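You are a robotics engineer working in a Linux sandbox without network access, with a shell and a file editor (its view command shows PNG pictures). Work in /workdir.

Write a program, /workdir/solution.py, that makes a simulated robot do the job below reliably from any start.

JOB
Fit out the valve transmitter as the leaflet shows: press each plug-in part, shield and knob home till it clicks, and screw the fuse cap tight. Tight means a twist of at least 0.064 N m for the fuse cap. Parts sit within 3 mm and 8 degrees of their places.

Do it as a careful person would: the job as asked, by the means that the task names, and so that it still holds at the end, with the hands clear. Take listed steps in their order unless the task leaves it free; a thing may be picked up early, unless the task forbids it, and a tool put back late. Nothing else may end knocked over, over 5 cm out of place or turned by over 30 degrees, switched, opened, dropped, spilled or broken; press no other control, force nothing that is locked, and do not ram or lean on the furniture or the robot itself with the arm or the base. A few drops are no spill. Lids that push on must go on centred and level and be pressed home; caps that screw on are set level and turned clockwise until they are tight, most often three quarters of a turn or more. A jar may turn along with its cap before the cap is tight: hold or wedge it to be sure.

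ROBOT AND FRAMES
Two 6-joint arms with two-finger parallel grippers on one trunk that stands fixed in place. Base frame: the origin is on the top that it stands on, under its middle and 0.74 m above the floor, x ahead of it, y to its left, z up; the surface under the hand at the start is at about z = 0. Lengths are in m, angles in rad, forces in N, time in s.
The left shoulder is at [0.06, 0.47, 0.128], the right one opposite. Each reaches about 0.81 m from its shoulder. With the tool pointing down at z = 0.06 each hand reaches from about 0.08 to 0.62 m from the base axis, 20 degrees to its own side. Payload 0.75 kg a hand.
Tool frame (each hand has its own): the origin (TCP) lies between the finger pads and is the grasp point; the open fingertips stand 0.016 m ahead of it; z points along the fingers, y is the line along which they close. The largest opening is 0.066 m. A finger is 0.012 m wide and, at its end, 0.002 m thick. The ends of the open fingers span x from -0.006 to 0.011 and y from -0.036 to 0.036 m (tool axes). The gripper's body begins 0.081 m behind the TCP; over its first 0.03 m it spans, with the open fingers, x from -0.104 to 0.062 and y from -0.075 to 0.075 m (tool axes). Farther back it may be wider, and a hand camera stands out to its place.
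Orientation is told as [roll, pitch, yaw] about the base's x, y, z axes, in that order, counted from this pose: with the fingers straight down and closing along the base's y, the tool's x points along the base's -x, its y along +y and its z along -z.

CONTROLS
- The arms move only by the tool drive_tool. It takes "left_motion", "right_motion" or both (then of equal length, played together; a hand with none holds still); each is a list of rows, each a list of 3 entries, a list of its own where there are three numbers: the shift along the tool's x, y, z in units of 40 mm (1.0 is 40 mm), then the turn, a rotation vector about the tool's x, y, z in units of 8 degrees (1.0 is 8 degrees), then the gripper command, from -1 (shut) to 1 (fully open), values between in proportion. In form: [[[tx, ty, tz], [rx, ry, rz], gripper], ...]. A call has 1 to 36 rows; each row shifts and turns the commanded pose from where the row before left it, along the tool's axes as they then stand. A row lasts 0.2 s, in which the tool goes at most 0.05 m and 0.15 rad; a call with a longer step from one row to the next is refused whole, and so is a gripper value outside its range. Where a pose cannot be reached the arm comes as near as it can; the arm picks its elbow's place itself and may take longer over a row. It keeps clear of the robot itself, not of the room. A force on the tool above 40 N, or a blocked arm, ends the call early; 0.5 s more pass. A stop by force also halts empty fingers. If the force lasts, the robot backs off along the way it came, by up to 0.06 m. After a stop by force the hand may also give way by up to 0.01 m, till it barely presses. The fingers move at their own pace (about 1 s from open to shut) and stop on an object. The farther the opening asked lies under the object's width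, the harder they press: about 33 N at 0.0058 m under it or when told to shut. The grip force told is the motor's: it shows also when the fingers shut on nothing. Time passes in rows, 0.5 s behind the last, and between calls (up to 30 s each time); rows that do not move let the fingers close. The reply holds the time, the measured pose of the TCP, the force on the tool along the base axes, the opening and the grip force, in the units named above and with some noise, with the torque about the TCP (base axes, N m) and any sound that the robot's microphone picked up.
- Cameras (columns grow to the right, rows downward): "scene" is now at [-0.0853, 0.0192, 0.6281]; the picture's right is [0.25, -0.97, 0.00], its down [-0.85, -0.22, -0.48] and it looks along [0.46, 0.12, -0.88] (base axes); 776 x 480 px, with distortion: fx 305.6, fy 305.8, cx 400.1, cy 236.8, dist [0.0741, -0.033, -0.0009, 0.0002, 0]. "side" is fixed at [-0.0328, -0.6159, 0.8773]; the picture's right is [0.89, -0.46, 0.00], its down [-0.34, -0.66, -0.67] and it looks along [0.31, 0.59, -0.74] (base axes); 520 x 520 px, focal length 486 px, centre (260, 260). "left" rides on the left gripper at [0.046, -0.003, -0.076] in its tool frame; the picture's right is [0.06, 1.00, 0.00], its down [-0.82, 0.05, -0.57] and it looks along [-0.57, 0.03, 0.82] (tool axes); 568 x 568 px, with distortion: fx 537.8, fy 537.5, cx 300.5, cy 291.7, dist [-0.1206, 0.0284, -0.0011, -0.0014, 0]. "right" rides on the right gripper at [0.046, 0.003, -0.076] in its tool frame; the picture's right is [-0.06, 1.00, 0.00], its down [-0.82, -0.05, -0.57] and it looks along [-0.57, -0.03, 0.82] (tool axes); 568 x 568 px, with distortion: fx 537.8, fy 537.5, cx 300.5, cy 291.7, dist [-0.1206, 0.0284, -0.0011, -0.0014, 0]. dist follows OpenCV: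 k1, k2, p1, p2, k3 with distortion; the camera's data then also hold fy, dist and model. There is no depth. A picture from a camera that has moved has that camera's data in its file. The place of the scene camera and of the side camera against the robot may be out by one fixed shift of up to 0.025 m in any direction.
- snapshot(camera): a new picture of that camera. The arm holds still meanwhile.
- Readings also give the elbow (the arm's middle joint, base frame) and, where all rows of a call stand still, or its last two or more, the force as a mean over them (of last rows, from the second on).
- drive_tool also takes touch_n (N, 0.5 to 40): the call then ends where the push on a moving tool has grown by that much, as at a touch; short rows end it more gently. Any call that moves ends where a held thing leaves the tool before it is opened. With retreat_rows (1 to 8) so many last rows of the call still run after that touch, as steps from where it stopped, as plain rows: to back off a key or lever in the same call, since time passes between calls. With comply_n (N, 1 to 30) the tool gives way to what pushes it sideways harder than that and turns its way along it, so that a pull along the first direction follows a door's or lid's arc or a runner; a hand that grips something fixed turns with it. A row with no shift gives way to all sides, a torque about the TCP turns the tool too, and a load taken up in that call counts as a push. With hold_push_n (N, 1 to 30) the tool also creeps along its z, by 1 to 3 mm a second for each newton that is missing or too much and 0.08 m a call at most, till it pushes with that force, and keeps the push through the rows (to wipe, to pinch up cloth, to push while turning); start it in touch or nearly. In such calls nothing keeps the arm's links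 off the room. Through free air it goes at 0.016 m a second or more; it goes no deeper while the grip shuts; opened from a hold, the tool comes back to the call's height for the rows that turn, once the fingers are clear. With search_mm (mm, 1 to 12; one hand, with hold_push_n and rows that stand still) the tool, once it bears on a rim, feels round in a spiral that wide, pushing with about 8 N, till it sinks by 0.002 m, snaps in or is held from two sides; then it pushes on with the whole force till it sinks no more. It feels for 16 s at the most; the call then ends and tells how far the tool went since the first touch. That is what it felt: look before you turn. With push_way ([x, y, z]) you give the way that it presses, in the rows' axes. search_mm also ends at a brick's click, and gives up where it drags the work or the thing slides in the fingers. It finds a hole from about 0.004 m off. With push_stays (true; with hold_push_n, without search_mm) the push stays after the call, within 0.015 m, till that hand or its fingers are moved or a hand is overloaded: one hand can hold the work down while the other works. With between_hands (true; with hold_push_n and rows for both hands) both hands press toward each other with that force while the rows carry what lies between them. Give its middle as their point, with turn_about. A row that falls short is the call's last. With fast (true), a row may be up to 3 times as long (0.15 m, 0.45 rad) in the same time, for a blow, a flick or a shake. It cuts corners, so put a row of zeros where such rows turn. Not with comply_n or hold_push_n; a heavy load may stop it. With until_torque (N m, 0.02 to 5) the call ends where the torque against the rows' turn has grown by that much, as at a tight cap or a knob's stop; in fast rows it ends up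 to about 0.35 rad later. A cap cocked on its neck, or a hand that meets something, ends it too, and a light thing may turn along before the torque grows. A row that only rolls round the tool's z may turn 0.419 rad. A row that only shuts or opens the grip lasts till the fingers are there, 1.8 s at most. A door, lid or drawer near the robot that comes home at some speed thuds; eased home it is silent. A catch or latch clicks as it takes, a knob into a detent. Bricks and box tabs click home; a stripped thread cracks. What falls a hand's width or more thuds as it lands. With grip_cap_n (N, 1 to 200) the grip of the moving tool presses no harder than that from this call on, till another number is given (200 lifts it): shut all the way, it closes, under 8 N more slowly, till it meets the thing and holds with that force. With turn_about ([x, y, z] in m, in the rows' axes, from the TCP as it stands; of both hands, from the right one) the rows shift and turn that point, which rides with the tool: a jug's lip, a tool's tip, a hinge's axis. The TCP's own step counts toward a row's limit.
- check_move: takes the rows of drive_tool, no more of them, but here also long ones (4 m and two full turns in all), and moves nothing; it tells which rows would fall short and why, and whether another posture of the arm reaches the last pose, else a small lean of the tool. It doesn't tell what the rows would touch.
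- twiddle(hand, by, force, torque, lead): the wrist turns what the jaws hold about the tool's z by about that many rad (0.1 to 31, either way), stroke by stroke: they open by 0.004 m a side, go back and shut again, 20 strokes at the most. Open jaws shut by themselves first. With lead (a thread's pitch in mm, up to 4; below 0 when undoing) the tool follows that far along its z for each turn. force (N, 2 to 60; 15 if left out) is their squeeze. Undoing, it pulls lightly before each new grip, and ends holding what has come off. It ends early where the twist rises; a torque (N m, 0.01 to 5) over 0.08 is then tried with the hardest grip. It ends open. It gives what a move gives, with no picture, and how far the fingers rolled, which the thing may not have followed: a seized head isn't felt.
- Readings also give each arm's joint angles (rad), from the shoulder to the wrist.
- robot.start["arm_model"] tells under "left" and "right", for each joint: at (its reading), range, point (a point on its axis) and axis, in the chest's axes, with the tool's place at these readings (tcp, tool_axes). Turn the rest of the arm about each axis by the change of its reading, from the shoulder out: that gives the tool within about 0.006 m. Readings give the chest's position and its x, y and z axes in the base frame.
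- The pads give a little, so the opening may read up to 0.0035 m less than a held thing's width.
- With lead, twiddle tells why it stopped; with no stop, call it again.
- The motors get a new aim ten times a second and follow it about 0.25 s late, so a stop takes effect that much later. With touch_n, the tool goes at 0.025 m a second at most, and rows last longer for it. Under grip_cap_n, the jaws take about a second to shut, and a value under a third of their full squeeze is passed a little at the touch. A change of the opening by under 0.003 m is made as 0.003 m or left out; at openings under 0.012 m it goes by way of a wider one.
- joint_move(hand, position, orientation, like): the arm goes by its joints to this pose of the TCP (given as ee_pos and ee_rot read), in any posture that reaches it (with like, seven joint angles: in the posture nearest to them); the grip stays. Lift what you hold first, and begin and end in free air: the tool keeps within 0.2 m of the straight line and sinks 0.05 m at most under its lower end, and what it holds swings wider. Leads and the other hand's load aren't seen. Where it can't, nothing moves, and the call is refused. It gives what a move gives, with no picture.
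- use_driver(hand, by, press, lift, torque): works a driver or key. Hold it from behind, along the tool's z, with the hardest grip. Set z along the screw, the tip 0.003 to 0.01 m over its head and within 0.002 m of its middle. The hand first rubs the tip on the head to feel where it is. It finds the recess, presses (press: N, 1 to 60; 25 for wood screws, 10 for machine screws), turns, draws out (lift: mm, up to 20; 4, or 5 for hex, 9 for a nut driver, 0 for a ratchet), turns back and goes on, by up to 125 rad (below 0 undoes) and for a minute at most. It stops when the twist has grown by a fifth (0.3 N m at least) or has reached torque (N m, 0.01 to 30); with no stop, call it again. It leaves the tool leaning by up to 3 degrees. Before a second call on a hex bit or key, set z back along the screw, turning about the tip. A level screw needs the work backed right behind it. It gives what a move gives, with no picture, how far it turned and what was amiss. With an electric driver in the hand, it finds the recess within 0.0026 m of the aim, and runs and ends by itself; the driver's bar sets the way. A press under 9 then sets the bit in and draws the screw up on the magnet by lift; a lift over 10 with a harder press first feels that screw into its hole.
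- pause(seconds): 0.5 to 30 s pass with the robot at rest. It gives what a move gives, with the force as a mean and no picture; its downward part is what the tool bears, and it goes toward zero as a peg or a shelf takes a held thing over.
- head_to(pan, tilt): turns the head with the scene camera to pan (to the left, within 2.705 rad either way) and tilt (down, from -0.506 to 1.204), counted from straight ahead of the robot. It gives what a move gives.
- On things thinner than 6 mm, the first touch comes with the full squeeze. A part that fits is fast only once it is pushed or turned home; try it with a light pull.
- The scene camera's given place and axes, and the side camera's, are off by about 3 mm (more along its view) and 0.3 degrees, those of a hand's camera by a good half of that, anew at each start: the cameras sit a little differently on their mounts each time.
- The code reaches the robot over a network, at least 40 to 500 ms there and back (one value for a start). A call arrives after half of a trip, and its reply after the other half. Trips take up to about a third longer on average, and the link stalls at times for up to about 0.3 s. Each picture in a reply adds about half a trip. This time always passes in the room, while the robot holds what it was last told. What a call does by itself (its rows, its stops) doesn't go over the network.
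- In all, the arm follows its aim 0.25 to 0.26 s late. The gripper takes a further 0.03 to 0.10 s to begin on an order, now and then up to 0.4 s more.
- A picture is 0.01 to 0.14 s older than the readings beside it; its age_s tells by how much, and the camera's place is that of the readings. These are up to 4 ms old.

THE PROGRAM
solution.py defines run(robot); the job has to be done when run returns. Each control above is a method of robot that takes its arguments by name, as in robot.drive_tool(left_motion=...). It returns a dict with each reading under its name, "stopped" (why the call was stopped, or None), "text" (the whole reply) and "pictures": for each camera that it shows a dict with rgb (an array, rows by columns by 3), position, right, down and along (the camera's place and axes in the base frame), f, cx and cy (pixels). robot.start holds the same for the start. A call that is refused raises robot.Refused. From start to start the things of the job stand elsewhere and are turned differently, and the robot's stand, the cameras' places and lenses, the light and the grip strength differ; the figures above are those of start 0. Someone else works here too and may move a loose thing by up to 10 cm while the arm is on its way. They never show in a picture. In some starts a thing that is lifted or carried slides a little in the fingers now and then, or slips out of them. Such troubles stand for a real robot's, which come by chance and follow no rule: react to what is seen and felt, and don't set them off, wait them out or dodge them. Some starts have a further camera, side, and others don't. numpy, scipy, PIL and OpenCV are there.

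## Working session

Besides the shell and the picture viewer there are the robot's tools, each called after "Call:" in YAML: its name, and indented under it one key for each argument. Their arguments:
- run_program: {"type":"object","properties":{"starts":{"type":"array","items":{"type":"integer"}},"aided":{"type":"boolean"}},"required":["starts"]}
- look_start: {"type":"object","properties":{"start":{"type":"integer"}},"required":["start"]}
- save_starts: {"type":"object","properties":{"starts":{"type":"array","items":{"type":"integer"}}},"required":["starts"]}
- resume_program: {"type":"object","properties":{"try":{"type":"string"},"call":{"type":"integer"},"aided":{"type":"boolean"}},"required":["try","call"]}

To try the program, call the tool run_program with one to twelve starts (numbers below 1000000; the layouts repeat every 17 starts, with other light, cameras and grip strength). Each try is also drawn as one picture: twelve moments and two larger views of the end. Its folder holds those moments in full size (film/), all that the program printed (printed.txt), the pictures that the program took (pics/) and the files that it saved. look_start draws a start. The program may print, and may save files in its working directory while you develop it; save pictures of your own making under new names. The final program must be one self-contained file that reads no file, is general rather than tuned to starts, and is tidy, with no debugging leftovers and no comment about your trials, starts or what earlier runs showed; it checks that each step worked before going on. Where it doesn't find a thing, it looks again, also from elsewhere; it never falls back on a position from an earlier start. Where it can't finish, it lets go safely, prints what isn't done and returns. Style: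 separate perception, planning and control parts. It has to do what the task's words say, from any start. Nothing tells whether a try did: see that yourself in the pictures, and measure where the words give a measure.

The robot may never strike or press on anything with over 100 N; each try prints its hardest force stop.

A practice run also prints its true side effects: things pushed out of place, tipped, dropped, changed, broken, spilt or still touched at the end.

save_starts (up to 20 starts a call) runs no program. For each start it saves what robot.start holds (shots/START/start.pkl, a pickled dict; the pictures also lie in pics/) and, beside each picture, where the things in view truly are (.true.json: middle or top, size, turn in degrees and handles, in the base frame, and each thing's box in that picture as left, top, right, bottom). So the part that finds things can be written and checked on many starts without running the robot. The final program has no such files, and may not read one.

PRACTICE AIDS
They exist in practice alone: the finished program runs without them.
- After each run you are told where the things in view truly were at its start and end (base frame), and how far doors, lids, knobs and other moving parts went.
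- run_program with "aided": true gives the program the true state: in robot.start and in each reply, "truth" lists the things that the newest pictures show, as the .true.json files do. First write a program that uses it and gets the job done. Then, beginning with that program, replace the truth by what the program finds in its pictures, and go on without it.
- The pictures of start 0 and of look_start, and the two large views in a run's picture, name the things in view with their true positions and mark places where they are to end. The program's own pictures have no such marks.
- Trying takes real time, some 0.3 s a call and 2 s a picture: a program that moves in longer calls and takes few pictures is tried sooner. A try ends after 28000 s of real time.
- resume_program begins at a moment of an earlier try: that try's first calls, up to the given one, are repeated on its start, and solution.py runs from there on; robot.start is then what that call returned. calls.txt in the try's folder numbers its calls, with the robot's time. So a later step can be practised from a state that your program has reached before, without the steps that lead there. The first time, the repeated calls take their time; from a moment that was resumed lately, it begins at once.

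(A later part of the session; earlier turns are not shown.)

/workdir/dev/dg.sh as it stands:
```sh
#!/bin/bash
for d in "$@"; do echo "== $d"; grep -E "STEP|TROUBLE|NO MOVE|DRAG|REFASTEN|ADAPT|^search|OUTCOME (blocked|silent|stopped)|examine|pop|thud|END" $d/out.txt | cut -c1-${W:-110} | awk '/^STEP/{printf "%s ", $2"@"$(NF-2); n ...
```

```bash
cd /workdir; cat src/u_handle.py src/k_bench.py
```

```text
# ======================================================================
# Control: taking a part up and putting it down
# ======================================================================

FULL_GRIP = 200
FORCE_STEP, RIM_FORCE, HOME_FORCE, PRESS_FORCE = 3, 15, 24, 36
GIVE = 0.4      # the share of a sideways miss that is left to the socket's guidance at each step
# Where to aim, try by try, while a part lands on its rim: along the way that it can slide in the fingers.
AIMS = np.array([0, 0, 2, -2, 4, -4]) * MM


def press_home(crew, planner, part):
    """Presses on top of a part that stands in its seat; says whether it clicked."""
    side, tool = planner.pressing(part) or (None, None)
    if side is None:
        return False
    arm, above = crew.arms[side], shift(z=0.025) @ tool
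    crew.park(OTHER_SIDE[side])
    crew.travel(side, arm.kinematics.joints(above))
    arm.open_to(PRESSES[part.kind.name][1] * MM)
    arm.relax()
    arm.go_straight(shift(z=0.007) @ tool, 0.15, True)
    arm.settle(shift(z=0.007) @ tool, np.array([0, 0, FINGER[0, 0]]))
    arm.go_straight(shift(z=0.001) @ tool, 0.11)
    trace("   press", side, tool[:3, :3] * 100)
    clicks, force, height = arm.clicks, 0, arm.miss(tool, np.zeros(3))[Z]
    while arm.clicks <= clicks and force <= PRESS_FORCE and height > -0.008:
        if arm.push(shift(z=height - 0.0015) @ tool, part.pose[:3, 3], force):
            break
        before, height = height, arm.miss(tool, np.zeros(3))[Z]
        trace("   press", force, arm.miss(tool, np.zeros(3)) * 1e3, np.array(arm.reply[side + "_force"]))
        force += 2 * FORCE_STEP * (before - height < 0.001)
    arm.ease_off()
    arm.go_straight(above, 0.25)
    return arm.clicks > clicks


def nudge_part(crew, planner, nudge):
    """Pushes a part along the table and looks where it has got to."""
    arm, hover = crew.arms[nudge.side], shift(z=0.012) @ nudge.tool
    planner.setbacks.append((nudge.side, nudge.tool))
    crew.park(OTHER_SIDE[nudge.side])
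    arm.open_to(nudge.opening)
    crew.travel(nudge.side, arm.kinematics.joints(shift(z=0.03) @ nudge.tool))
    arm.relax()
    arm.go_straight(hover, 0.2, True)
    arm.settle(hover, tries=3)
    for step in (0 * nudge.run, nudge.run) if is_near(arm.tool, hover, 0.004, 0.05) else ():
        if arm.go_straight(shift(*step) @ nudge.tool, 0.11):
            break
        trace("   nudge", arm.miss(nudge.tool, np.zeros(3)) * 1e3, np.array(arm.reply[nudge.side + "_force"]))
    share = np.clip(arm.miss(nudge.tool, np.zeros(3))[:3] @ nudge.run / NUDGE_LENGTH ** 2 - 0.2, 0, 1)
    arm.go_straight(shift(z=0.03) @ arm.tool, 0.2)
    nudge.part.pose = shift(*share * nudge.run) @ nudge.part.pose
    crew.examine(nudge.part)


class Handling:
    """Carries out one move."""

    def __init__(self, crew, planner, move):
        self.crew, self.bench, self.planner, self.move = crew, crew.bench, planner, move
        self.side, self.arm, self.part, self.kind = move.side, crew.arms[move.side], move.part, move.part.kind
        self.hold, self.earlier_clicks = None, crew.unexplained_clicks()

    def carry_out(self):
        try:
            tool = self.find_grasp()
            if tool is not None:
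                self.take(tool)
                self.deliver()
        except Trouble:
            self.back_out()
            raise

    def fail(self, tool, reason):
        self.planner.setbacks.append((self.side, tool))
        raise Trouble(reason % self.kind.name)

    def go(self, tool, load=NO_LOAD, without=()):
        goal = self.arm.kinematics.joints(tool)
        if np.isnan(goal).any():
            raise Trouble("the %s arm does not reach" % self.side)
        self.crew.travel(self.side, goal, load, without)

    def rise(self, height, pace=0.3):
        self.arm.go_straight(shift(z=height) @ self.arm.tool, pace)

    # ---- taking up

    def last_look(self, screens):
        """A picture of the part from just before the grasp, or else from elsewhere; in a list."""
        move, expected = self.move, self.move.start.pose
        view = view_before_grasp(self.crew.space(self.side, (), 0.0), self.bench.calibration.mounts[self.side],
                                 expected @ move.grasp, move.start.rise, self.part.middle, move.start.opening)
        if view:
            posture, opening = view
            self.crew.park(OTHER_SIDE[self.side])
            self.arm.open_to(min(self.arm.opening, opening))
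            try:
                self.crew.travel(self.side, posture)
            except Trouble:
                self.fail(expected @ move.grasp, "there is no way to the %s")
            self.arm.open_to(opening)
            picture = self.crew.snap(self.side)
            if len(edge_samples(picture, self.kind.outline, expected, screens)[0]) >= 25:
                return [picture]
        return self.crew.look_closely(self.part.middle, UP, screens)

    def find_grasp(self):
        """Gives the tool pose for the grasp, or None if the part is not as the plan took it to be."""
        move, part, expected = self.move, self.part, self.move.start.pose
        screens, part.pose = self.bench.screens_round(part), expected
        pictures = self.last_look(screens)
        if not pictures:
            self.fail(expected @ move.grasp, "there is no view of the %s")
        pose, evidence = track(pictures[0], part, screens)
        score = likeness(self.kind, pictures, [pose], screens)
        trace("   before grasp", evidence, score, to_vector(inverse(expected) @ pose) * 1e3)
        trace("PIC", "pre", pictures, [(self.kind.outline, pose)])
        is_clear = evidence > LEAST_EVIDENCE and score > LEAST_SCORE / 2
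        if is_clear:
            part.pose = pose if part.posture == "racked" else slid_to(part, pose)
        if is_clear and part.posture == "lying" and part.certainty < 1:
            is_clear = right_way_round(part, pictures, screens)[1] > -0.08
        if not is_clear:
            self.crew.examine(part, pictures)
            if part not in self.bench.parts:
                return None
            pose = pose if is_near(pose, part.pose, 0.0025, 0.05) else part.pose
        return pose @ move.grasp if is_near(expected @ move.grasp, pose @ move.grasp, 0.004, 0.09) else None

    def take(self, tool):
        arm, start = self.arm, self.move.start
        self.crew.park(OTHER_SIDE[self.side])
        above = start.raised(tool)
        arm.open_to(min(arm.opening, start.opening))
        try:
            if not is_near(arm.tool, above, 0.008, 0.15):
                self.go(above)
        except Trouble:
            self.fail(tool, "there is no way to the %s")
        arm.open_to(start.opening)
        arm.relax()
        for height, pace in ((max(start.rise - 0.009, 0.014), 0.3), (0.014, 0.2), (0.005, 0.15), (0.0, 0.1)):
            station = start.raised(tool, height)
            stopped = arm.go_straight(station, pace, height > 0.02)
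            if height > 0.02:
                arm.settle(station, tolerance=0.0012, tries=3)
            if stopped or arm.miss(station, np.zeros(3))[Z] > 0.0035:
                arm.go_straight(above, 0.3)
                self.fail(tool, "the fingers do not get down to the %s")
        arm.settle(tool, tolerance=0.0013, tries=2)
        before = arm.tool
        arm.set_grip(0, grip_cap_n=FULL_GRIP)
        trace("   shut", arm.opening * 1e3, self.move.width * 1e3, (before - tool)[:3, 3] * 1e3, (arm.tool - tool)[:3, 3] * 1e3)
        if not self.move.width - 0.0045 < arm.opening < self.move.width + 0.002:
            arm.set_grip(start.opening)
            arm.go_straight(above, 0.3)
            self.part.misses += 1
            if self.part.misses > 2:
                self.bench.write_off(self.part)
            self.fail(tool, "the fingers have missed the %s")
        guesses = [inverse(self.move.grasp @ inverse(tool) @ moment) for moment in (before, arm.tool)]
        picture = self.crew.snap(self.side)
        self.hold, self.part.seat = Hold(self.kind, picture, arm.tool, guesses), None
        trace("PIC", "ref", [picture], [(self.kind.outline, self.held_pose)])
        if start.way[:2].any():
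            self.rise(0.006, 0.15)
        arm.go_straight(above, 0.25)
        self.check_hold()

    @property
    def held_pose(self):
        return self.arm.tool @ self.hold.pose

    def is_holding(self):
        return self.hold is not None and self.arm.opening > self.move.width - 0.0055

    def has_clicked(self):
        return self.crew.unexplained_clicks() > self.earlier_clicks

    def check_hold(self, was_pushed=False):
        """Sees how the part sits in the fingers now; gives the picture."""
        if not self.is_holding():
            raise Trouble("the %s has slipped out of the fingers" % self.kind.name)
        picture = self.crew.snap(self.side)
        self.hold.follow(picture, self.arm.tool, was_pushed)
        trace("PIC", "held", [picture], [(self.kind.outline, self.held_pose)])
        return picture

    # ---- putting down

    def tool_over(self, pose, height):
        return shift(z=height) @ pose @ inverse(self.hold.pose)

    def height_over(self, pose):
        return self.held_pose[Z, 3] - pose[Z, 3]

    def head_for(self, places):
        """Plans anew, for the best of the places that the present hold suits, or else for the table."""
        grasp = inverse(self.hold.pose)
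        move = self.planner.redirect(self.move, grasp, places) or self.planner.way_to_table(self.move, grasp)
        if move is None:
            raise Trouble("there is nowhere to put the %s" % self.kind.name)
        self.move = move

    def bring_over(self, was_pushed=False):
        """Carries the part to above its place; gives the picture taken there."""
        picture = None
        for _ in range(5):
            if not is_near(self.move.grasp, inverse(self.hold.pose), 0.003, 0.07):
                trace("   ADAPT", to_vector(inverse(self.move.grasp) @ inverse(self.hold.pose)) * 1e3)
                self.head_for([self.move.place])
            elif picture:
                return picture
            end, lift = self.move.end.pose, self.move.place.lift
            try:
                self.go(self.tool_over(end, lift + 0.016 if lift else LEAST_RISE),
                        part_balls(self.kind, self.hold.pose), [self.part])
            except Trouble:
                if self.is_holding():
                    self.fail(self.tool_over(end, 0), "the %s does not get to its place")
            picture = self.check_hold(was_pushed and picture is None)
        raise Trouble("the %s keeps sliding in the fingers" % self.kind.name)

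    def deliver(self):
        misses, outcome = 0, None
        while misses < len(AIMS):
            picture = self.bring_over(outcome is not None)
            place, target = self.move.place, self.move.end.pose
            self.arm.relax()
            if not place.lift:
                return self.set_down(target)
            aside = AIMS[misses] * unit(np.cross(self.arm.tool[:3, Y], UP))
            aim = shift(*aside) @ self.chassis_error(picture) @ target
            outcome = self.lower_in(aim, place, RIM_FORCE + FORCE_STEP * (misses > 0))
            trace("   OUTCOME", outcome, target[:3, 3] * 1e3)
            if outcome == "home":
                return self.let_go(target, place.posture, place.seat)
            if outcome == "astray":
                self.rise(place.lift + 0.016 - self.height_over(target), 0.2)
                break
            if outcome == "silent":
                self.part.misfits[place.seat] += 1
                others = self.planner.seats_for(self.part)
                if place.seat in others:
                    return self.press_in(target, place.seat)
                self.hold.pose = inverse(self.arm.tool) @ shift(z=-min(self.height_over(target), 0)) @ self.held_pose
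                self.head_for([self.planner.seat_place(seat) for seat in others])
            misses = {"blocked": misses + 1, "stopped short": misses + 3, "silent": 0}[outcome]
            self.rise(place.lift + 0.016 - self.height_over(target), 0.2)
        self.part.certainty = 0
        self.fail(self.tool_over(self.move.end.pose, 0), "the %s does not go in")

    def chassis_error(self, picture):
        """By how much the chassis shows away from where it is thought to be, round the place."""
        screens = [(part.kind.outline, part.pose) for part in self.bench.parts if part.seat]
        screens.append((self.kind.outline, self.held_pose))
        chassis, target = self.bench.chassis, self.move.end.pose
        fit = fit_outline(picture, CHASSIS_OUTLINE, chassis, [0.0007] * 3 + [0.002] * 3, (3, 2, 1.5, 1), screens)
        error = (fit.pose @ inverse(chassis) @ target - target)[:2, 3]
        trace("   chassis", error * 1e3, fit.agreement, fit.count)
        sound = self.move.place.seat and fit.count > 100 and fit.agreement > 0.6 and np.linalg.norm(error) < 0.002
        return shift(*error) if sound else np.eye(4)

    def set_down(self, target):
        for height, pace in ((0.02, 0.3), (0.008, 0.2), (0.0, 0.1)):
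            stopped = self.arm.go_straight(self.tool_over(target, height), pace, height > 0.01)
            if stopped or self.height_over(target) > max(height + 0.004, 0.007):
                self.rise(LEAST_RISE - height)
                self.fail(self.tool_over(target, 0), "something is under the %s")
        miss = (self.held_pose - target)[:2, 3]
        resting = shift(*miss, -target[Z, 3] + resting_pose(self.kind, self.move.place.posture)[Z, 3]) @ target
        self.arm.ease_off()
        self.let_go(resting, self.move.place.posture)

    def lower_to_rim(self, target, rim, lift):
        """Brings the part down to just over the rim that it has to pass; says whether it got there."""
        for height in np.linspace(rim, lift, int((lift - rim) / 0.011) + 1)[::-1] + 0.003:
            tool = self.tool_over(target, height)
            if self.arm.go_straight(tool, 0.15, True) or self.height_over(target) > height + 0.007:
                return False
            self.arm.settle(tool, self.hold.pose[:3, 3], tries=5 if height < rim + 0.004 else 1)
            if self.height_over(target) > height + 0.004:
                return False
        trace("   hover", to_vector(inverse(target) @ self.held_pose) * 1e3)
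        return True

    def lower_in(self, target, place, rim_force):
        """Lowers the part into its socket or hole, and pushes if it is to click.

        The outcome is "home"; "stopped short" of the rim; "blocked" at it; "silent": down, but without its click;
        or "astray": the hand has gone past the seat's depth without meeting it.
        """
        arm, seat = self.arm, place.seat
        rim = seat.depth if seat else place.lift - self.kind.pins * MM
        if not self.lower_to_rim(target, rim, place.lift):
            return "stopped short"
        clicks = bool(seat and seat.clicks)
        enough, home_force = 0.0015, HOME_FORCE + FORCE_STEP * self.part.misfits[seat]
        if self.kind.name.endswith("crystal"):
            rim_force -= 2 * FORCE_STEP     # more would twist it in the fingers
        if self.kind.name == "cooler":
            # It is let go as soon as it is on its valve, which a hand leaning on it would lever out of its socket.
            enough, rim_force = rim - 0.0035, 0
        force, height, is_down, aim = 0, self.height_over(target), False, target
        while force <= (home_force if is_down else rim_force) and height > (-0.012 if clicks else enough):
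            if force == 0 and height > enough + 0.001 * clicks + 0.0005:
                step = 0.006 if height > rim else 0.009
                arm.go_straight(self.tool_over(aim, max(height - step, enough - 0.0015 * (not clicks))), 0.11)
            else:
                arm.push(self.tool_over(aim, height - 0.0015), aim[:3, 3], force)
            before, height = height, self.height_over(target)
            trace("   sink", force, to_vector(inverse(target) @ self.held_pose) * 1e3, np.array(arm.reply[self.side + "_force"]))
            slides = is_down and force > RIM_FORCE and before - height > 0.0015
            is_down = clicks and height < rim - 0.003
            if slides or not self.is_holding() or is_down and self.has_clicked():
                break
            force += FORCE_STEP * (before - height < 0.001)
            if height < rim:
                aim = shift(*GIVE * (self.held_pose - aim)[:2, 3]) @ aim
        arm.ease_off()
        if self.has_clicked() if clicks else height < enough + 0.001:
            return "home"
        return "blocked" if not is_down else "silent" if force > RIM_FORCE - FORCE_STEP else "astray"

    def press_in(self, pose, seat):
        """Leaves the part in its seat and presses on its top, which takes more force than a grip can pass on."""
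        self.let_go(pose, "racked", seat)
        if self.has_clicked() or press_home(self.crew, self.planner, self.part):
            self.part.posture = "fitted"
        else:
            self.part.certainty = 0

    def let_go(self, pose, posture, seat=None):
        self.arm.set_grip(self.move.end.opening)
        self.hold = None
        self.part.pose, self.part.posture, self.part.seat = pose, posture, seat
        self.rise(self.move.end.rise)
        trace("   let go")

    def back_out(self):
        """After trouble: puts down what the hand still holds, or notes where it was lost."""
        if self.hold is None:
            return
        for _ in range(3):
            if not self.is_holding():
                break
            try:
                self.head_for([])
                self.bring_over()
                return self.set_down(self.move.end.pose)
            except Trouble:
                continue
        for _ in range(6 if self.is_holding() else 0):
            lower = shift(z=-0.007) @ self.arm.tool
            if self.arm.go_straight(lower, 0.11) or self.arm.miss(lower, np.zeros(3))[Z] > 0.005:
                break
        self.arm.ease_off()
        self.bench.lose(self.part, self.arm.tool[:3, 3])
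        self.arm.set_grip(self.move.width + 0.008)
        self.rise(0.02)


# ======================================================================
# Perception: what is known of the bench
# ======================================================================

UNKNOWN_HEIGHT = 0.045
# Until the chassis and the leaflet are found, the arms stay out of everywhere that they may be.
UNKNOWN_SOLIDS = [Solid.box(shift(), (0.17, 0.48), (-0.22, 0.25), (0, 0.115)),
                  Solid.box(shift(), (0.46, 0.9), (-0.32, 0.35), (0, 0.14)),
                  Solid.box(shift(), (0.52, 0.9), (-0.32, 0.35), (0, 0.29)),
                  Solid.box(shift(), (-1, 1), (0.585, 0.9), (0, 1)), Solid.box(shift(), (0.68, 1), (-1, 1), (0, 1))]


class Bench:
    def __init__(self):
        self.calibration = None
        self.leaflet = None
        self.surveyed = False
        self.parts = []
        self.last_seen = []     # the kinds of the parts that have gone missing, each with the point near which it did
        self.phantoms = []      # parts that a close look did not bear out
        self.table_colours = dict.fromkeys(SIDES, np.zeros(3))

    @property
    def chassis(self):
        return self.calibration.chassis

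    def fixtures(self):
        if self.leaflet is None:
            return list(UNKNOWN_SOLIDS)
        return chassis_solids(self.chassis) + [leaflet_solid(self.leaflet)]

    def loose_parts(self):
        return [part for part in self.parts if part.posture != "fitted"]

    def solids(self, without=()):
        """Everything that is in an arm's way."""
        return self.fixtures() + [solid for part in self.parts if part not in without for solid in part.solids()]

    def screens(self):
        return [(BULK_OUTLINE, self.chassis), (LEAFLET_OUTLINE, self.leaflet)]

    def screens_round(self, part):
        """All that may hide a part."""
        others = [(other.kind.outline, other.pose) for other in self.parts if other is not part]
        return self.screens() + [(CHASSIS_OUTLINE, self.chassis)] + others

    def lose(self, part, near):
        self.parts.remove(part)
        self.last_seen.append((part.kind, near))

    def write_off(self, part):
        """Gives up a part that has turned out not to be where it seemed to be."""
        self.lose(part, part.middle)
        self.phantoms.append(part)

    def is_phantom(self, part):
        return any(other.kind is part.kind and np.linalg.norm(part.middle - other.middle) < 0.005 for other in self.phantoms)

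    def lacking(self):
        """How many parts of each kind have yet to be found."""
        return Counter(PART_COUNTS) - Counter(part.kind.name for part in self.parts)

    def is_open(self, points, margin=0.0):
        """Which points, just over the table, are clear of its fixtures."""
        on_table = (points - self.chassis[:3, 3]) @ self.chassis[:3, :2] / MM
        free = ((on_table > TABLE[0]) & (on_table < TABLE[1])).all(-1)
        in_leaflet = (points - self.leaflet[:3, 3]) @ self.leaflet[:3, :2] / MM
        free &= (in_leaflet[..., X] < -5) | (np.abs(in_leaflet[..., Y]) > LEAFLET_SIZE[1] / 2 + 10)
        bulk = [box_solid(self.chassis, corners) for corners in [FOOTPRINT] + RACKS]
        for solid in bulk + STAND_SOLIDS:
            free &= solid.distance(points) > margin
        return free

    def open_table(self, spacing, margin=0.0):
        """A grid of points just over the table, where there are no fixtures."""
        x, y = np.meshgrid(*[np.arange(low * MM, high * MM, spacing) for low, high in zip(*TABLE)])
        points = move_points(self.chassis, np.c_[x.ravel(), y.ravel(), np.full(x.size, 0.01 - DECK_HEIGHT)])
        return points[self.is_open(points, margin) & (points[:, X] > -0.02)]

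    def note_table_colour(self, picture):
        points = self.open_table(0.012, 0.004) * (1, 1, 0)
        pixels = picture.project(points)
        shows = picture.shows(pixels) & ((points - picture.pose[:3, 3]) @ picture.pose[:3, Z] > 0.03)
        shows[shows] = ~screened(points[shows], picture.pose[:3, 3], self.screens(), 0.003)
        if shows.sum() > 25:
            colours = colour_features(sample_image(picture.rgb, pixels[None, shows])[0])
            self.table_colours[picture.side] = np.median(colours, 0)
        picture.table = self.table_colours[picture.side]
```

```bash
cd /workdir; W=150 dev/dg.sh runs/040_start32 | sed 's/  */ /g' | tail -40; echo ======;  W=150 dev/dg.sh runs/040_start33 | sed 's/  */ /g' | tail -50; cat dev/x15.py
```

```text
== runs/040_start32
search (None, 51, {}) []
14@#116 TROUBLE the red crystal has slipped out of the fingers
search (array([ 0.3, -0.3, 0.1]), 5, {'red crystal': 1}) [([0.283, -0.322, 0.022], 90)]
 TRUE examine [ 5. 0.8 -0.1] (90, 130.0) 67.172
 examine red crystal 0.851 3
TROUBLE the fingers have missed the red crystal
 TRUE examine [ 5.7 1.8 -0.7] (80, 127.0) 82.552
 examine red crystal 0.787 2
15@#273 TROUBLE the yellow crystal has slipped out of the fingers
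search (array([ 0.3, -0.2, 0.1]), 4, {'yellow crystal': 1}) [([0.284, -0.215, 0.019], 0)]
 TRUE examine [ 5.1 2.5 -0.6] (0, -121.0) 2.111
 examine yellow crystal 0.945 4
16@#364 TROUBLE the knob has slipped out of the fingers
search (array([ 0.3, -0.1, 0.1]), 3, {'knob': 1}) []
 TRUE examine None None 0.789
 examine knob 1.109 2
17@#430 TROUBLE the small valve has slipped out of the fingers
search (array([0.3, 0. , 0.1]), 4, {'small valve': 1}) [([0.204, -0.302, 0.01], 90), ([0.183, -0.122, 0.01], 90), ([0.341, 0.011, 0.08], 13)]
 TRUE examine [4.1 1.4 0.8] (13, -60.0) 167.346
 examine small valve 1.161 4
 OUTCOME stopped short [338.8 5.5 56.5]
18@#511 TRUE examine [ 0.2 3.4 -1.1] (90, -105.0) 90.322
 examine relay 0.884 2
 ADAPT [ 6.6 -0. 7.9 -3. -123.3 6.3]
 OUTCOME stopped short [333.3 59.6 57. ]
 OUTCOME stopped short [333.3 59.6 57. ]
 ADAPT [ -4.4 0. -3.6 1.8 -75.1 -2. ]
TROUBLE the relay does not go in
 TRUE examine [ 0.9 4.8 -1.4] (90, 90.0) 90.308
 examine relay 0.788 2
 OUTCOME blocked [333.3 59.6 57. ]
END #603 1664.6 rss 347 cpu 387
======
== runs/040_start33
search (None, 52, {}) []
14@#125 TROUBLE the red crystal has slipped out of the fingers
search (array([ 0.3, -0.3, 0.1]), 5, {'red crystal': 1}) [([0.282, -0.314, 0.021], 58)]
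 TRUE examine [-0. 1.3 -1.2] (58, -166.0) 58.768
 examine red crystal 0.781 3
15@#217 16@#272 TROUBLE the knob has slipped out of the fingers
search (array([ 0.3, -0.1, 0.1]), 4, {'knob': 1}) []
 TRUE examine None None 0.782
 examine knob 1.18 2
17@#341 TROUBLE the small valve has slipped out of the fingers
search (array([0.3, 0. , 0.1]), 4, {'small valve': 1}) [([0.342, 0.008, 0.078], 0), ([0.484, -0.027, 0.01], 90), ([0.521, -0.249, 0.01], 90)]
 TRUE examine [-3. 2. 1.2] (0, -62.0) 179.689
 examine small valve 1.253 4
 OUTCOME stopped short [344.9 6.8 56.5]
 ADAPT [-0.9 0.1 2.9 -2.1 90.2 3.8]
 HEARD pop
 OUTCOME stopped short [344.9 6.8 56.5]
 HEARD pop
TROUBLE the small valve does not go in
 TRUE examine [ 1.3 0.3 -0.6] (90, -119.0) 89.999
 examine small valve 1.17 2
 OUTCOME blocked [344.9 6.8 56.5]
 OUTCOME blocked [344.9 6.8 56.5]
 OUTCOME blocked [344.9 6.8 56.5]
 OUTCOME blocked [344.9 6.8 56.5]
 OUTCOME blocked [344.9 6.8 56.5]
 OUTCOME blocked [344.9 6.8 56.5]
TROUBLE the small valve does not go in
 TRUE examine [ 1.5 0.4 -0.6] (90, -120.0) 89.964
 examine small valve 1.198 2
 OUTCOME stopped short [344.9 6.8 56.5]
 OUTCOME stopped short [344.9 6.8 56.5]
TROUBLE the small valve does not go in
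 TRUE examine [ 1.8 1. -0.3] (90, -60.0) 90.166
 examine small valve 1.098 2
 OUTCOME stopped short [344.9 6.8 56.5]
 OUTCOME stopped short [344.9 6.8 56.5]
TROUBLE the small valve does not go in
 TRUE examine [ 0.7 2.6 -0.3] (90, 0.0) 90.085
 examine small valve 1.166 2
18@#665 TRUE examine [-7.1 1.4 -1. ] (90, 143.0) 89.644
 examine relay 0.862 2
TROUBLE the relay has slipped out of the fingers
search (array([0.3, 0.1, 0.1]), 4, {'relay': 1}) [([0.339, 0.058, 0.076], 58)]
END #713 1676.4 rss 362 cpu 351
_sv=Job.survey;_fo=Job.fit_one;_ch=Handling.check_hold;_D=Counter();MOST_MOVES=8;MOST_SEARCHES=0
def _survey(j):
    _sv(j);A=list(j.planner.open_seats);j.planner.open_seats[:]=[A[i] for i in (14,15,17,5,11)]
Job.survey=_survey;Planner.put_aside=lambda s,part:s.route(part,next(x for x in leaflet_steps() if x.kind==part.kind.name),s.resting_places(part),[])
def _fit(j,name):
    try:return _fo(j,name)
    except Trouble as t:
        _trace('GIVE UP',t);p=Part(KINDS[name],np.eye(4),'fitted',seat=j.planner.open_seats[0]);j.bench.last_seen.clear();return p
Job.fit_one=_fit
def _check(h,was_pushed=False):
    n=h.kind.name;at=h.arm.tool[:3,3];h.k=getattr(h,'k',0)+1
    drop=(h.k==1 and h.part.posture=='racked') if 'crystal' in n else (h.k==2 and h.move.place.seat)
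    if drop and not _D[n]:
        _D[n]+=1;_trace('DROP',n,h.held_pose[:3,3]*1e3);h.arm.set_grip(h.move.width+0.006);h.arm.set_grip(0)
    return _ch(h,was_pushed)
Handling.check_hold=_check
_tr=trace
def trace(*a):
    if a[0]=='PIC' and a[1] in('askew','examine') and a[2]:
        t=_truth(KINDS[_N[1]],a[3][0][1]);_trace('   TRUE',a[1],t and t[0]*1e3,t and t[1:],np.degrees(np.arccos(a[3][0][1][2,2])))
    if a[0]=='search' and _T[0]:
        T=_T[0];T=T['things'] if isinstance(T,dict) else T;_trace('search',a[1:4],[(t['centre'],t.get('tilt')) for t in T if _N[1] and _N[1] in t['name']]);return
    _tr(*a)
```

```bash
cd /workdir; cat src/p_routes.py
```

```text
# ======================================================================
# Planning: which part to move, with which hand, and where to
# ======================================================================

PARKED = {"left": np.array([0.0, -0.35, 1.55, 0, 1.7, 0]), "right": np.array([-0.3, -0.35, 1.55, 0, 1.7, 0])}
MOVE_COST = 7.0
AWKWARD, TOO_AWKWARD = 9.0, 14.0
NUDGE_LENGTH, MOST_NUDGES, TIGHT_PUSH = 0.032, 7, 20.0
STANDS_ALONE = ("shield", "cooler", "fuse cap", "knob")


@dataclass
class Move:
    """One part taken up by one arm and put down again; cost is that of its whole way to its seat."""
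    part: Part
    side: str
    grasp: np.ndarray
    width: float
    start: Stance
    place: Place
    end: Stance
    cost: float
    pick_cost: float


@dataclass
class Nudge:
    """One part pushed along the table by the shut fingertips, or by one of the open fingers."""
    part: Part
    side: str
    tool: np.ndarray
    opening: float
    run: np.ndarray
    cost: float


class Planner:
    def __init__(self, bench):
        self.bench = bench
        self.open_seats = leaflet_steps()
        self.setbacks = []      # (side, tool pose) pairs at which something went wrong
        self.nudges = Counter()

    def spaces(self, without=(), filled=()):
        """Each arm's free space, leaving out some parts, and as it will be once some seats are filled."""
        calibration = self.bench.calibration
        solids = self.bench.solids(without)
        solids += [solid for seat in filled for solid in part_solids(KINDS[seat.kind], seat.pose(self.bench.chassis))]
        return [FreeSpace(calibration.kinematics[side], calibration.offsets[side], 0.0, solids, PARKED[OTHER_SIDE[side]])
                for side in SIDES]

    def accesses(self, spaces, kind, place):
        return [Access(space, kind, place, grasps_of(kind.name), self.setbacks) for space in spaces]

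    def seat_place(self, seat):
        lowest = seat.depth + 0.002 if KINDS[seat.kind].pins or seat.kind == "fuse" else 0.002
        return Place(seat.pose(self.bench.chassis), "fitted", seat.lift, lowest, seat=seat)

    def present_place(self, part):
        if part.seat:
            return replace(self.seat_place(part.seat), pose=part.pose, slant=0.3)
        return Place(part.pose, part.posture, 0.016 * (part.posture == "racked"), slant=0.55)

    def free_spots(self, part, count=9):
        """Well spread spots on the table with room all round."""
        bench = self.bench
        points = bench.open_table(0.02)
        solids = bench.solids([part]) + STAND_SOLIDS
        room = np.min([solid.distance(points) for solid in solids], axis=0) - (part.kind.height / 2 + part.kind.pins) * MM
        reach = np.min([np.linalg.norm((points - SHOULDER[side])[:, :2], axis=1) for side in SIDES], axis=0)
        merit = np.minimum(room, 0.05) - 0.1 * np.abs(reach - 0.33)
        merit[(room < 0.015) | (reach < 0.2) | (points[:, X] < 0.1) | (np.abs(points[:, Y]) > 0.53)] = -1
        spots = []
        while len(spots) < count and merit.max() > -1:
            spots.append(points[merit.argmax()] * (1, 1, 0))
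            merit[np.linalg.norm((points - spots[-1])[:, :2], axis=1) < 0.11] = -1
        return spots

    def resting_places(self, part):
        """Where a part can be put down to be taken up in another way."""
        kind, bench, places = part.kind, self.bench, []
        for spot in self.free_spots(part):
            places += [Place(shift(*spot) @ spin(Z, turn) @ resting_pose(kind, "lying"), "lying", cost=0.5)
                       for turn in np.arange(12) * 30 * DEG]
            if kind.name in STANDS_ALONE:
                places.append(Place(shift(*spot), "standing", cost=0.5))
        others = [other for other in bench.parts if other is not part]
        for x, y, rim in RACK_HOLES.get(kind.name, ()):
            pose = bench.chassis @ shift(x * MM, y * MM, (RACK_FLOOR + kind.pins) * MM)
            if all(other.solids()[0].distance(pose[:3, 3]) > max(kind.half) * MM + 0.008 for other in others):
                depth = (rim - RACK_FLOOR) * MM
                turns = [0] if kind.is_round else np.arange(0, 360 / len(like_turns(kind)), 15) * DEG
                places += [Place(pose @ spin(Z, turn), "racked", depth, depth + (2 - kind.pins) * MM, 4.0) for turn in turns]
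        return places

    def route(self, part, seat, places=(), filled=None):
        """The first move on the best way to a seat, if need be by way of the places; None if there is no way.

        With `filled`, the seats that will be taken by then, the part only goes to one of the places for now.
        """
        kind, grasps, spaces = part.kind, grasps_of(part.kind.name), self.spaces([part])
        goal = self.seat_place(seat)
        source = self.accesses(spaces, kind, self.present_place(part))
        stops = [self.accesses(spaces if filled is None else self.spaces([part], filled), kind, goal)]
        stops += [self.accesses(spaces, kind, place) for place in places]
        places = [goal, *places]
        for own, final in zip(source, stops[0]):
            own.check(np.isfinite(final.costs) if len(places) == 1 else None)
            final.check(np.isfinite(own.costs) if len(places) == 1 else None)
        taking = np.array([access.costs for access in source]) + grasps.costs + MOVE_COST
        while True:
            at = np.array([[access.costs for access in stop] for stop in stops])
            extra = np.array([place.cost for place in places])
            onward = np.r_[0, np.full(len(places) - 1, np.inf)]
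            putting = at + np.where(np.arange(len(places))[:, None, None] == 0, grasps.press_costs, 0)
            for _ in range(3):
                holding = (putting + onward[:, None, None]).min(0)
                onward[1:] = ((at + grasps.costs + holding).min((1, 2)) + MOVE_COST + extra)[1:]
            ending = putting + onward[:, None, None]
            first = taking + ending[(filled is not None):].min(0, initial=np.inf)
            if not np.isfinite(first.min()):
                return None
            arm, grasp = np.unravel_index(first.argmin(), first.shape)
            legs = [((filled is not None) + ending[(filled is not None):, arm, grasp].argmin(), arm, grasp)]
            used = [stops[legs[0][0]][arm]]
            while legs[-1][0] != 0 and len(legs) < 5:
                stop = legs[-1][0]
                next_arm, next_grasp = np.unravel_index((at[stop] + grasps.costs + ending.min(0)).argmin(), first.shape)
                legs.append((ending[:, next_arm, next_grasp].argmin(), next_arm, next_grasp))
                used += [stops[stop][next_arm], stops[legs[-1][0]][next_arm]]
            unchecked = [access for access in used if not access.checked]
            if not unchecked:
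                return Move(part, SIDES[arm], grasps.poses[grasp], grasps.widths[grasp], source[arm].stance(grasp),
                            places[legs[0][0]], used[0].stance(grasp), first.min(), taking[arm, grasp] - MOVE_COST)
            for access in set(unchecked):
                access.check()

    def redirect(self, move, grasp, places):
        """The move as it has to be if the part is really held in this grasp, to the best of the places; or None."""
        grasps = Grasps(grasp[None], np.array([move.width]), np.zeros(1), np.zeros(1))
        space = self.spaces([move.part])[SIDES.index(move.side)]
        options = [(Access(space, move.part.kind, place, grasps, self.setbacks), place) for place in places]
        for access, _ in options:
            access.check()
        options = [(access, place) for access, place in options if np.isfinite(access.costs[0])]
        if not options:
            return None
        access, place = min(options, key=lambda option: option[0].costs[0] + option[1].cost)
        return replace(move, grasp=grasp, place=place, end=access.stance(0))

    def way_to_table(self, move, grasp):
        """As redirect, to anywhere on the table, and from as little above it as will do."""
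        places = [place for place in self.resting_places(move.part) if place.posture != "racked"]
        raised = ([replace(place, pose=shift(z=drop) @ place.pose, slant=0.3) for place in places]
                  for drop in (0, 0.004, 0.01, 0.02))
        return next(filter(None, (self.redirect(move, grasp, choice) for choice in raised)), None)

    def pick_cost(self, part, without=(), filled=(), moved=(0, 0, 0)):
        """How awkward it is at best to take a part up, if need be once it is moved by so much."""
        place = replace(self.present_place(part), pose=shift(*moved) @ self.present_place(part).pose)
        accesses = self.accesses(self.spaces([part, *without], filled), part.kind, place)
        for access in accesses:
            access.check()
        return min((access.costs + access.grasps.costs).min() for access in accesses)

    def pressing(self, part):
        """The side and the tool pose for pressing on top of a part; None if neither arm gets there."""
        presses = presses_of(part.kind)
        accesses = [Access(space, part.kind, Place(part.pose, part.posture), presses) for space in self.spaces([part])]
        for access in accesses:
            access.check()
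        costs = np.array([access.costs + presses.costs for access in accesses])
        arm, press = np.unravel_index(costs.argmin(), costs.shape)
        if not np.isfinite(costs.min()):
            return None
        return SIDES[arm], accesses[arm].stance(press).pose @ presses.poses[press]

    def seats_for(self, part):
        """The open seats at which a part is to be tried next."""
        seats = [seat for seat in self.open_seats if seat.kind == part.kind.name]
        if part.kind.name not in PAIRED:
            return seats[:1]
        return [seat for seat in seats if part.misfits[seat] == min(part.misfits[other] for other in seats)]

    def put_aside(self, part):
        """A move that takes a part to somewhere from where it can be fitted when its turn comes."""
        turn = [seat.kind for seat in self.open_seats].index(part.kind.name)
        return self.route(part, self.open_seats[turn], self.resting_places(part), self.open_seats[:turn])

    def push_costs(self, spaces, tools, run, opening):
        """How badly it suits to set the fingers down at each of the tool poses and push; above TIGHT_PUSH if not at all."""
        before, after = spaces
        gaps, guard_gaps = np.full(len(tools), 0.003), np.full(len(tools), 0.009)
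        for space, step in ((before, 0 * UP), (after, run), (before, 0.015 * UP), (before, 0.03 * UP), (after, run + 0.03 * UP)):
            left = np.flatnonzero(gaps > -0.006)
            q = space.kinematics.joints(shift(*step) @ tools[left])
            gaps[left] = np.min([gaps[left], space.clearance(q, opening), space.joint_room(q) / 12], axis=0)
            guard_gaps[left] = np.minimum(guard_gaps[left], space.guard_gap(np.nan_to_num(q)))
        costs = 6 - 700 * gaps - 400 * guard_gaps + 0.5 * tools[:, Z, Z] + setback_costs(before.side, tools, self.setbacks)
        return costs + TIGHT_PUSH * (gaps < LEAST_GAP)

    def ways_to_push(self, part, run):
        """For each arm and fingertip, the best way to push a part by this much that a narrowing search finds."""
        random, (least, most) = np.random.default_rng(0), TOUCH_RANGE
        for spaces, aside in itertools.product(zip(self.spaces(), self.spaces([part])), (0, -1, 1)):
            choices, opening = random.uniform(least, most, (4000, 6)), abs(aside) * FULL_OPENING
            for spread in (0.12, 0.07, 0.04, 0.02):
                tools = touches_of(part, run, choices, aside)
                costs = self.push_costs(spaces, tools, run, opening) + choices[:, :3] ** 2 @ (3, 1e4, 8)
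                best = np.argsort(costs)[:16]
                choices = np.clip(random.normal(np.repeat(choices[best], 30, 0), spread * np.minimum(most - least, 2)), least, most)
            if costs.min() < TIGHT_PUSH:
                yield Nudge(part, spaces[0].side, tools[best[0]], opening, run, costs.min())

    def nudge(self, part):
        """A way to push a part to where it is easier to take up; None if there is none."""
        self.nudges[part.kind.name] += 1
        if part.posture == "racked" or self.nudges[part.kind.name] > MOST_NUDGES:
            return None
        runs = NUDGE_LENGTH * spin(Z, np.arange(16) * np.pi / 8)[:, :3, X]
        balls, solids = part_balls(part.kind, part.pose), self.bench.solids([part]) + STAND_SOLIDS
        now, soon, then = (gap_to_solids(balls[:, :3] + share * runs[:, None], balls[:, 3], solids, np.ones(16))
                           for share in (0, 0.3, 1))
        outlooks = {index: min(self.pick_cost(part, moved=0.8 * runs[index]), 2 * TOO_AWKWARD) / 3 - 30 * (soon + then)[index]
                    for index in np.flatnonzero(np.minimum(soon, then) > np.minimum(now, 0.004) - 0.001)}
        best, least = None, np.inf
        for index in sorted(outlooks, key=outlooks.get):
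            for nudge in self.ways_to_push(part, runs[index]) if outlooks[index] + 1.5 < least else ():
                if outlooks[index] + nudge.cost < least:
                    best, least = nudge, outlooks[index] + nudge.cost
        return best

    def make_room(self, part):
        """A move that takes away a neighbour which keeps the hand from a part, or else a nudge of the part itself."""
        others = [other for other in self.bench.loose_parts() if other is not part]
        others.sort(key=lambda other: other.solids()[0].distance(part.middle))
        count = next((count for count in range(4) if self.pick_cost(part, others[:count]) < TOO_AWKWARD), None)
        if count == 0:
            return None
        return next(filter(None, map(self.put_aside, others[:count or 0][::-1])), None) or self.nudge(part)

    def rescue(self, move):
        """A move that takes a part away before the given move would shut it in."""
        for part in self.bench.loose_parts():
            if part is not move.part and np.linalg.norm((part.middle - move.end.pose[:3, 3])[:2]) < 0.2:
                later = self.pick_cost(part, [move.part], [move.place.seat])
                if later > AWKWARD and self.pick_cost(part) < later - 3:
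                    rescue = self.put_aside(part)
                    if rescue:
                        return rescue
        return None

    def next_move(self):
        """The next move towards the leaflet's first open step; None if there is none."""
        for part in self.bench.loose_parts():
            if part.seat:
                return self.put_aside(part)
        parts = [part for part in self.bench.loose_parts() if part.kind.name == self.open_seats[0].kind]
        pairs = [(part, self.seats_for(part)[0]) for part in parts]
        moves = [self.route(part, seat) for part, seat in pairs]
        if min((move.cost for move in moves if move), default=np.inf) > 2 * MOVE_COST + AWKWARD:
            moves = [self.route(part, seat, self.resting_places(part)) for part, seat in pairs]
        move = min(filter(None, moves), key=lambda candidate: candidate.cost, default=None)
        if move is None or move.pick_cost > TOO_AWKWARD:
            return next(filter(None, map(self.make_room, parts)), move)
        return move.place.seat and self.rescue(move) or move
```

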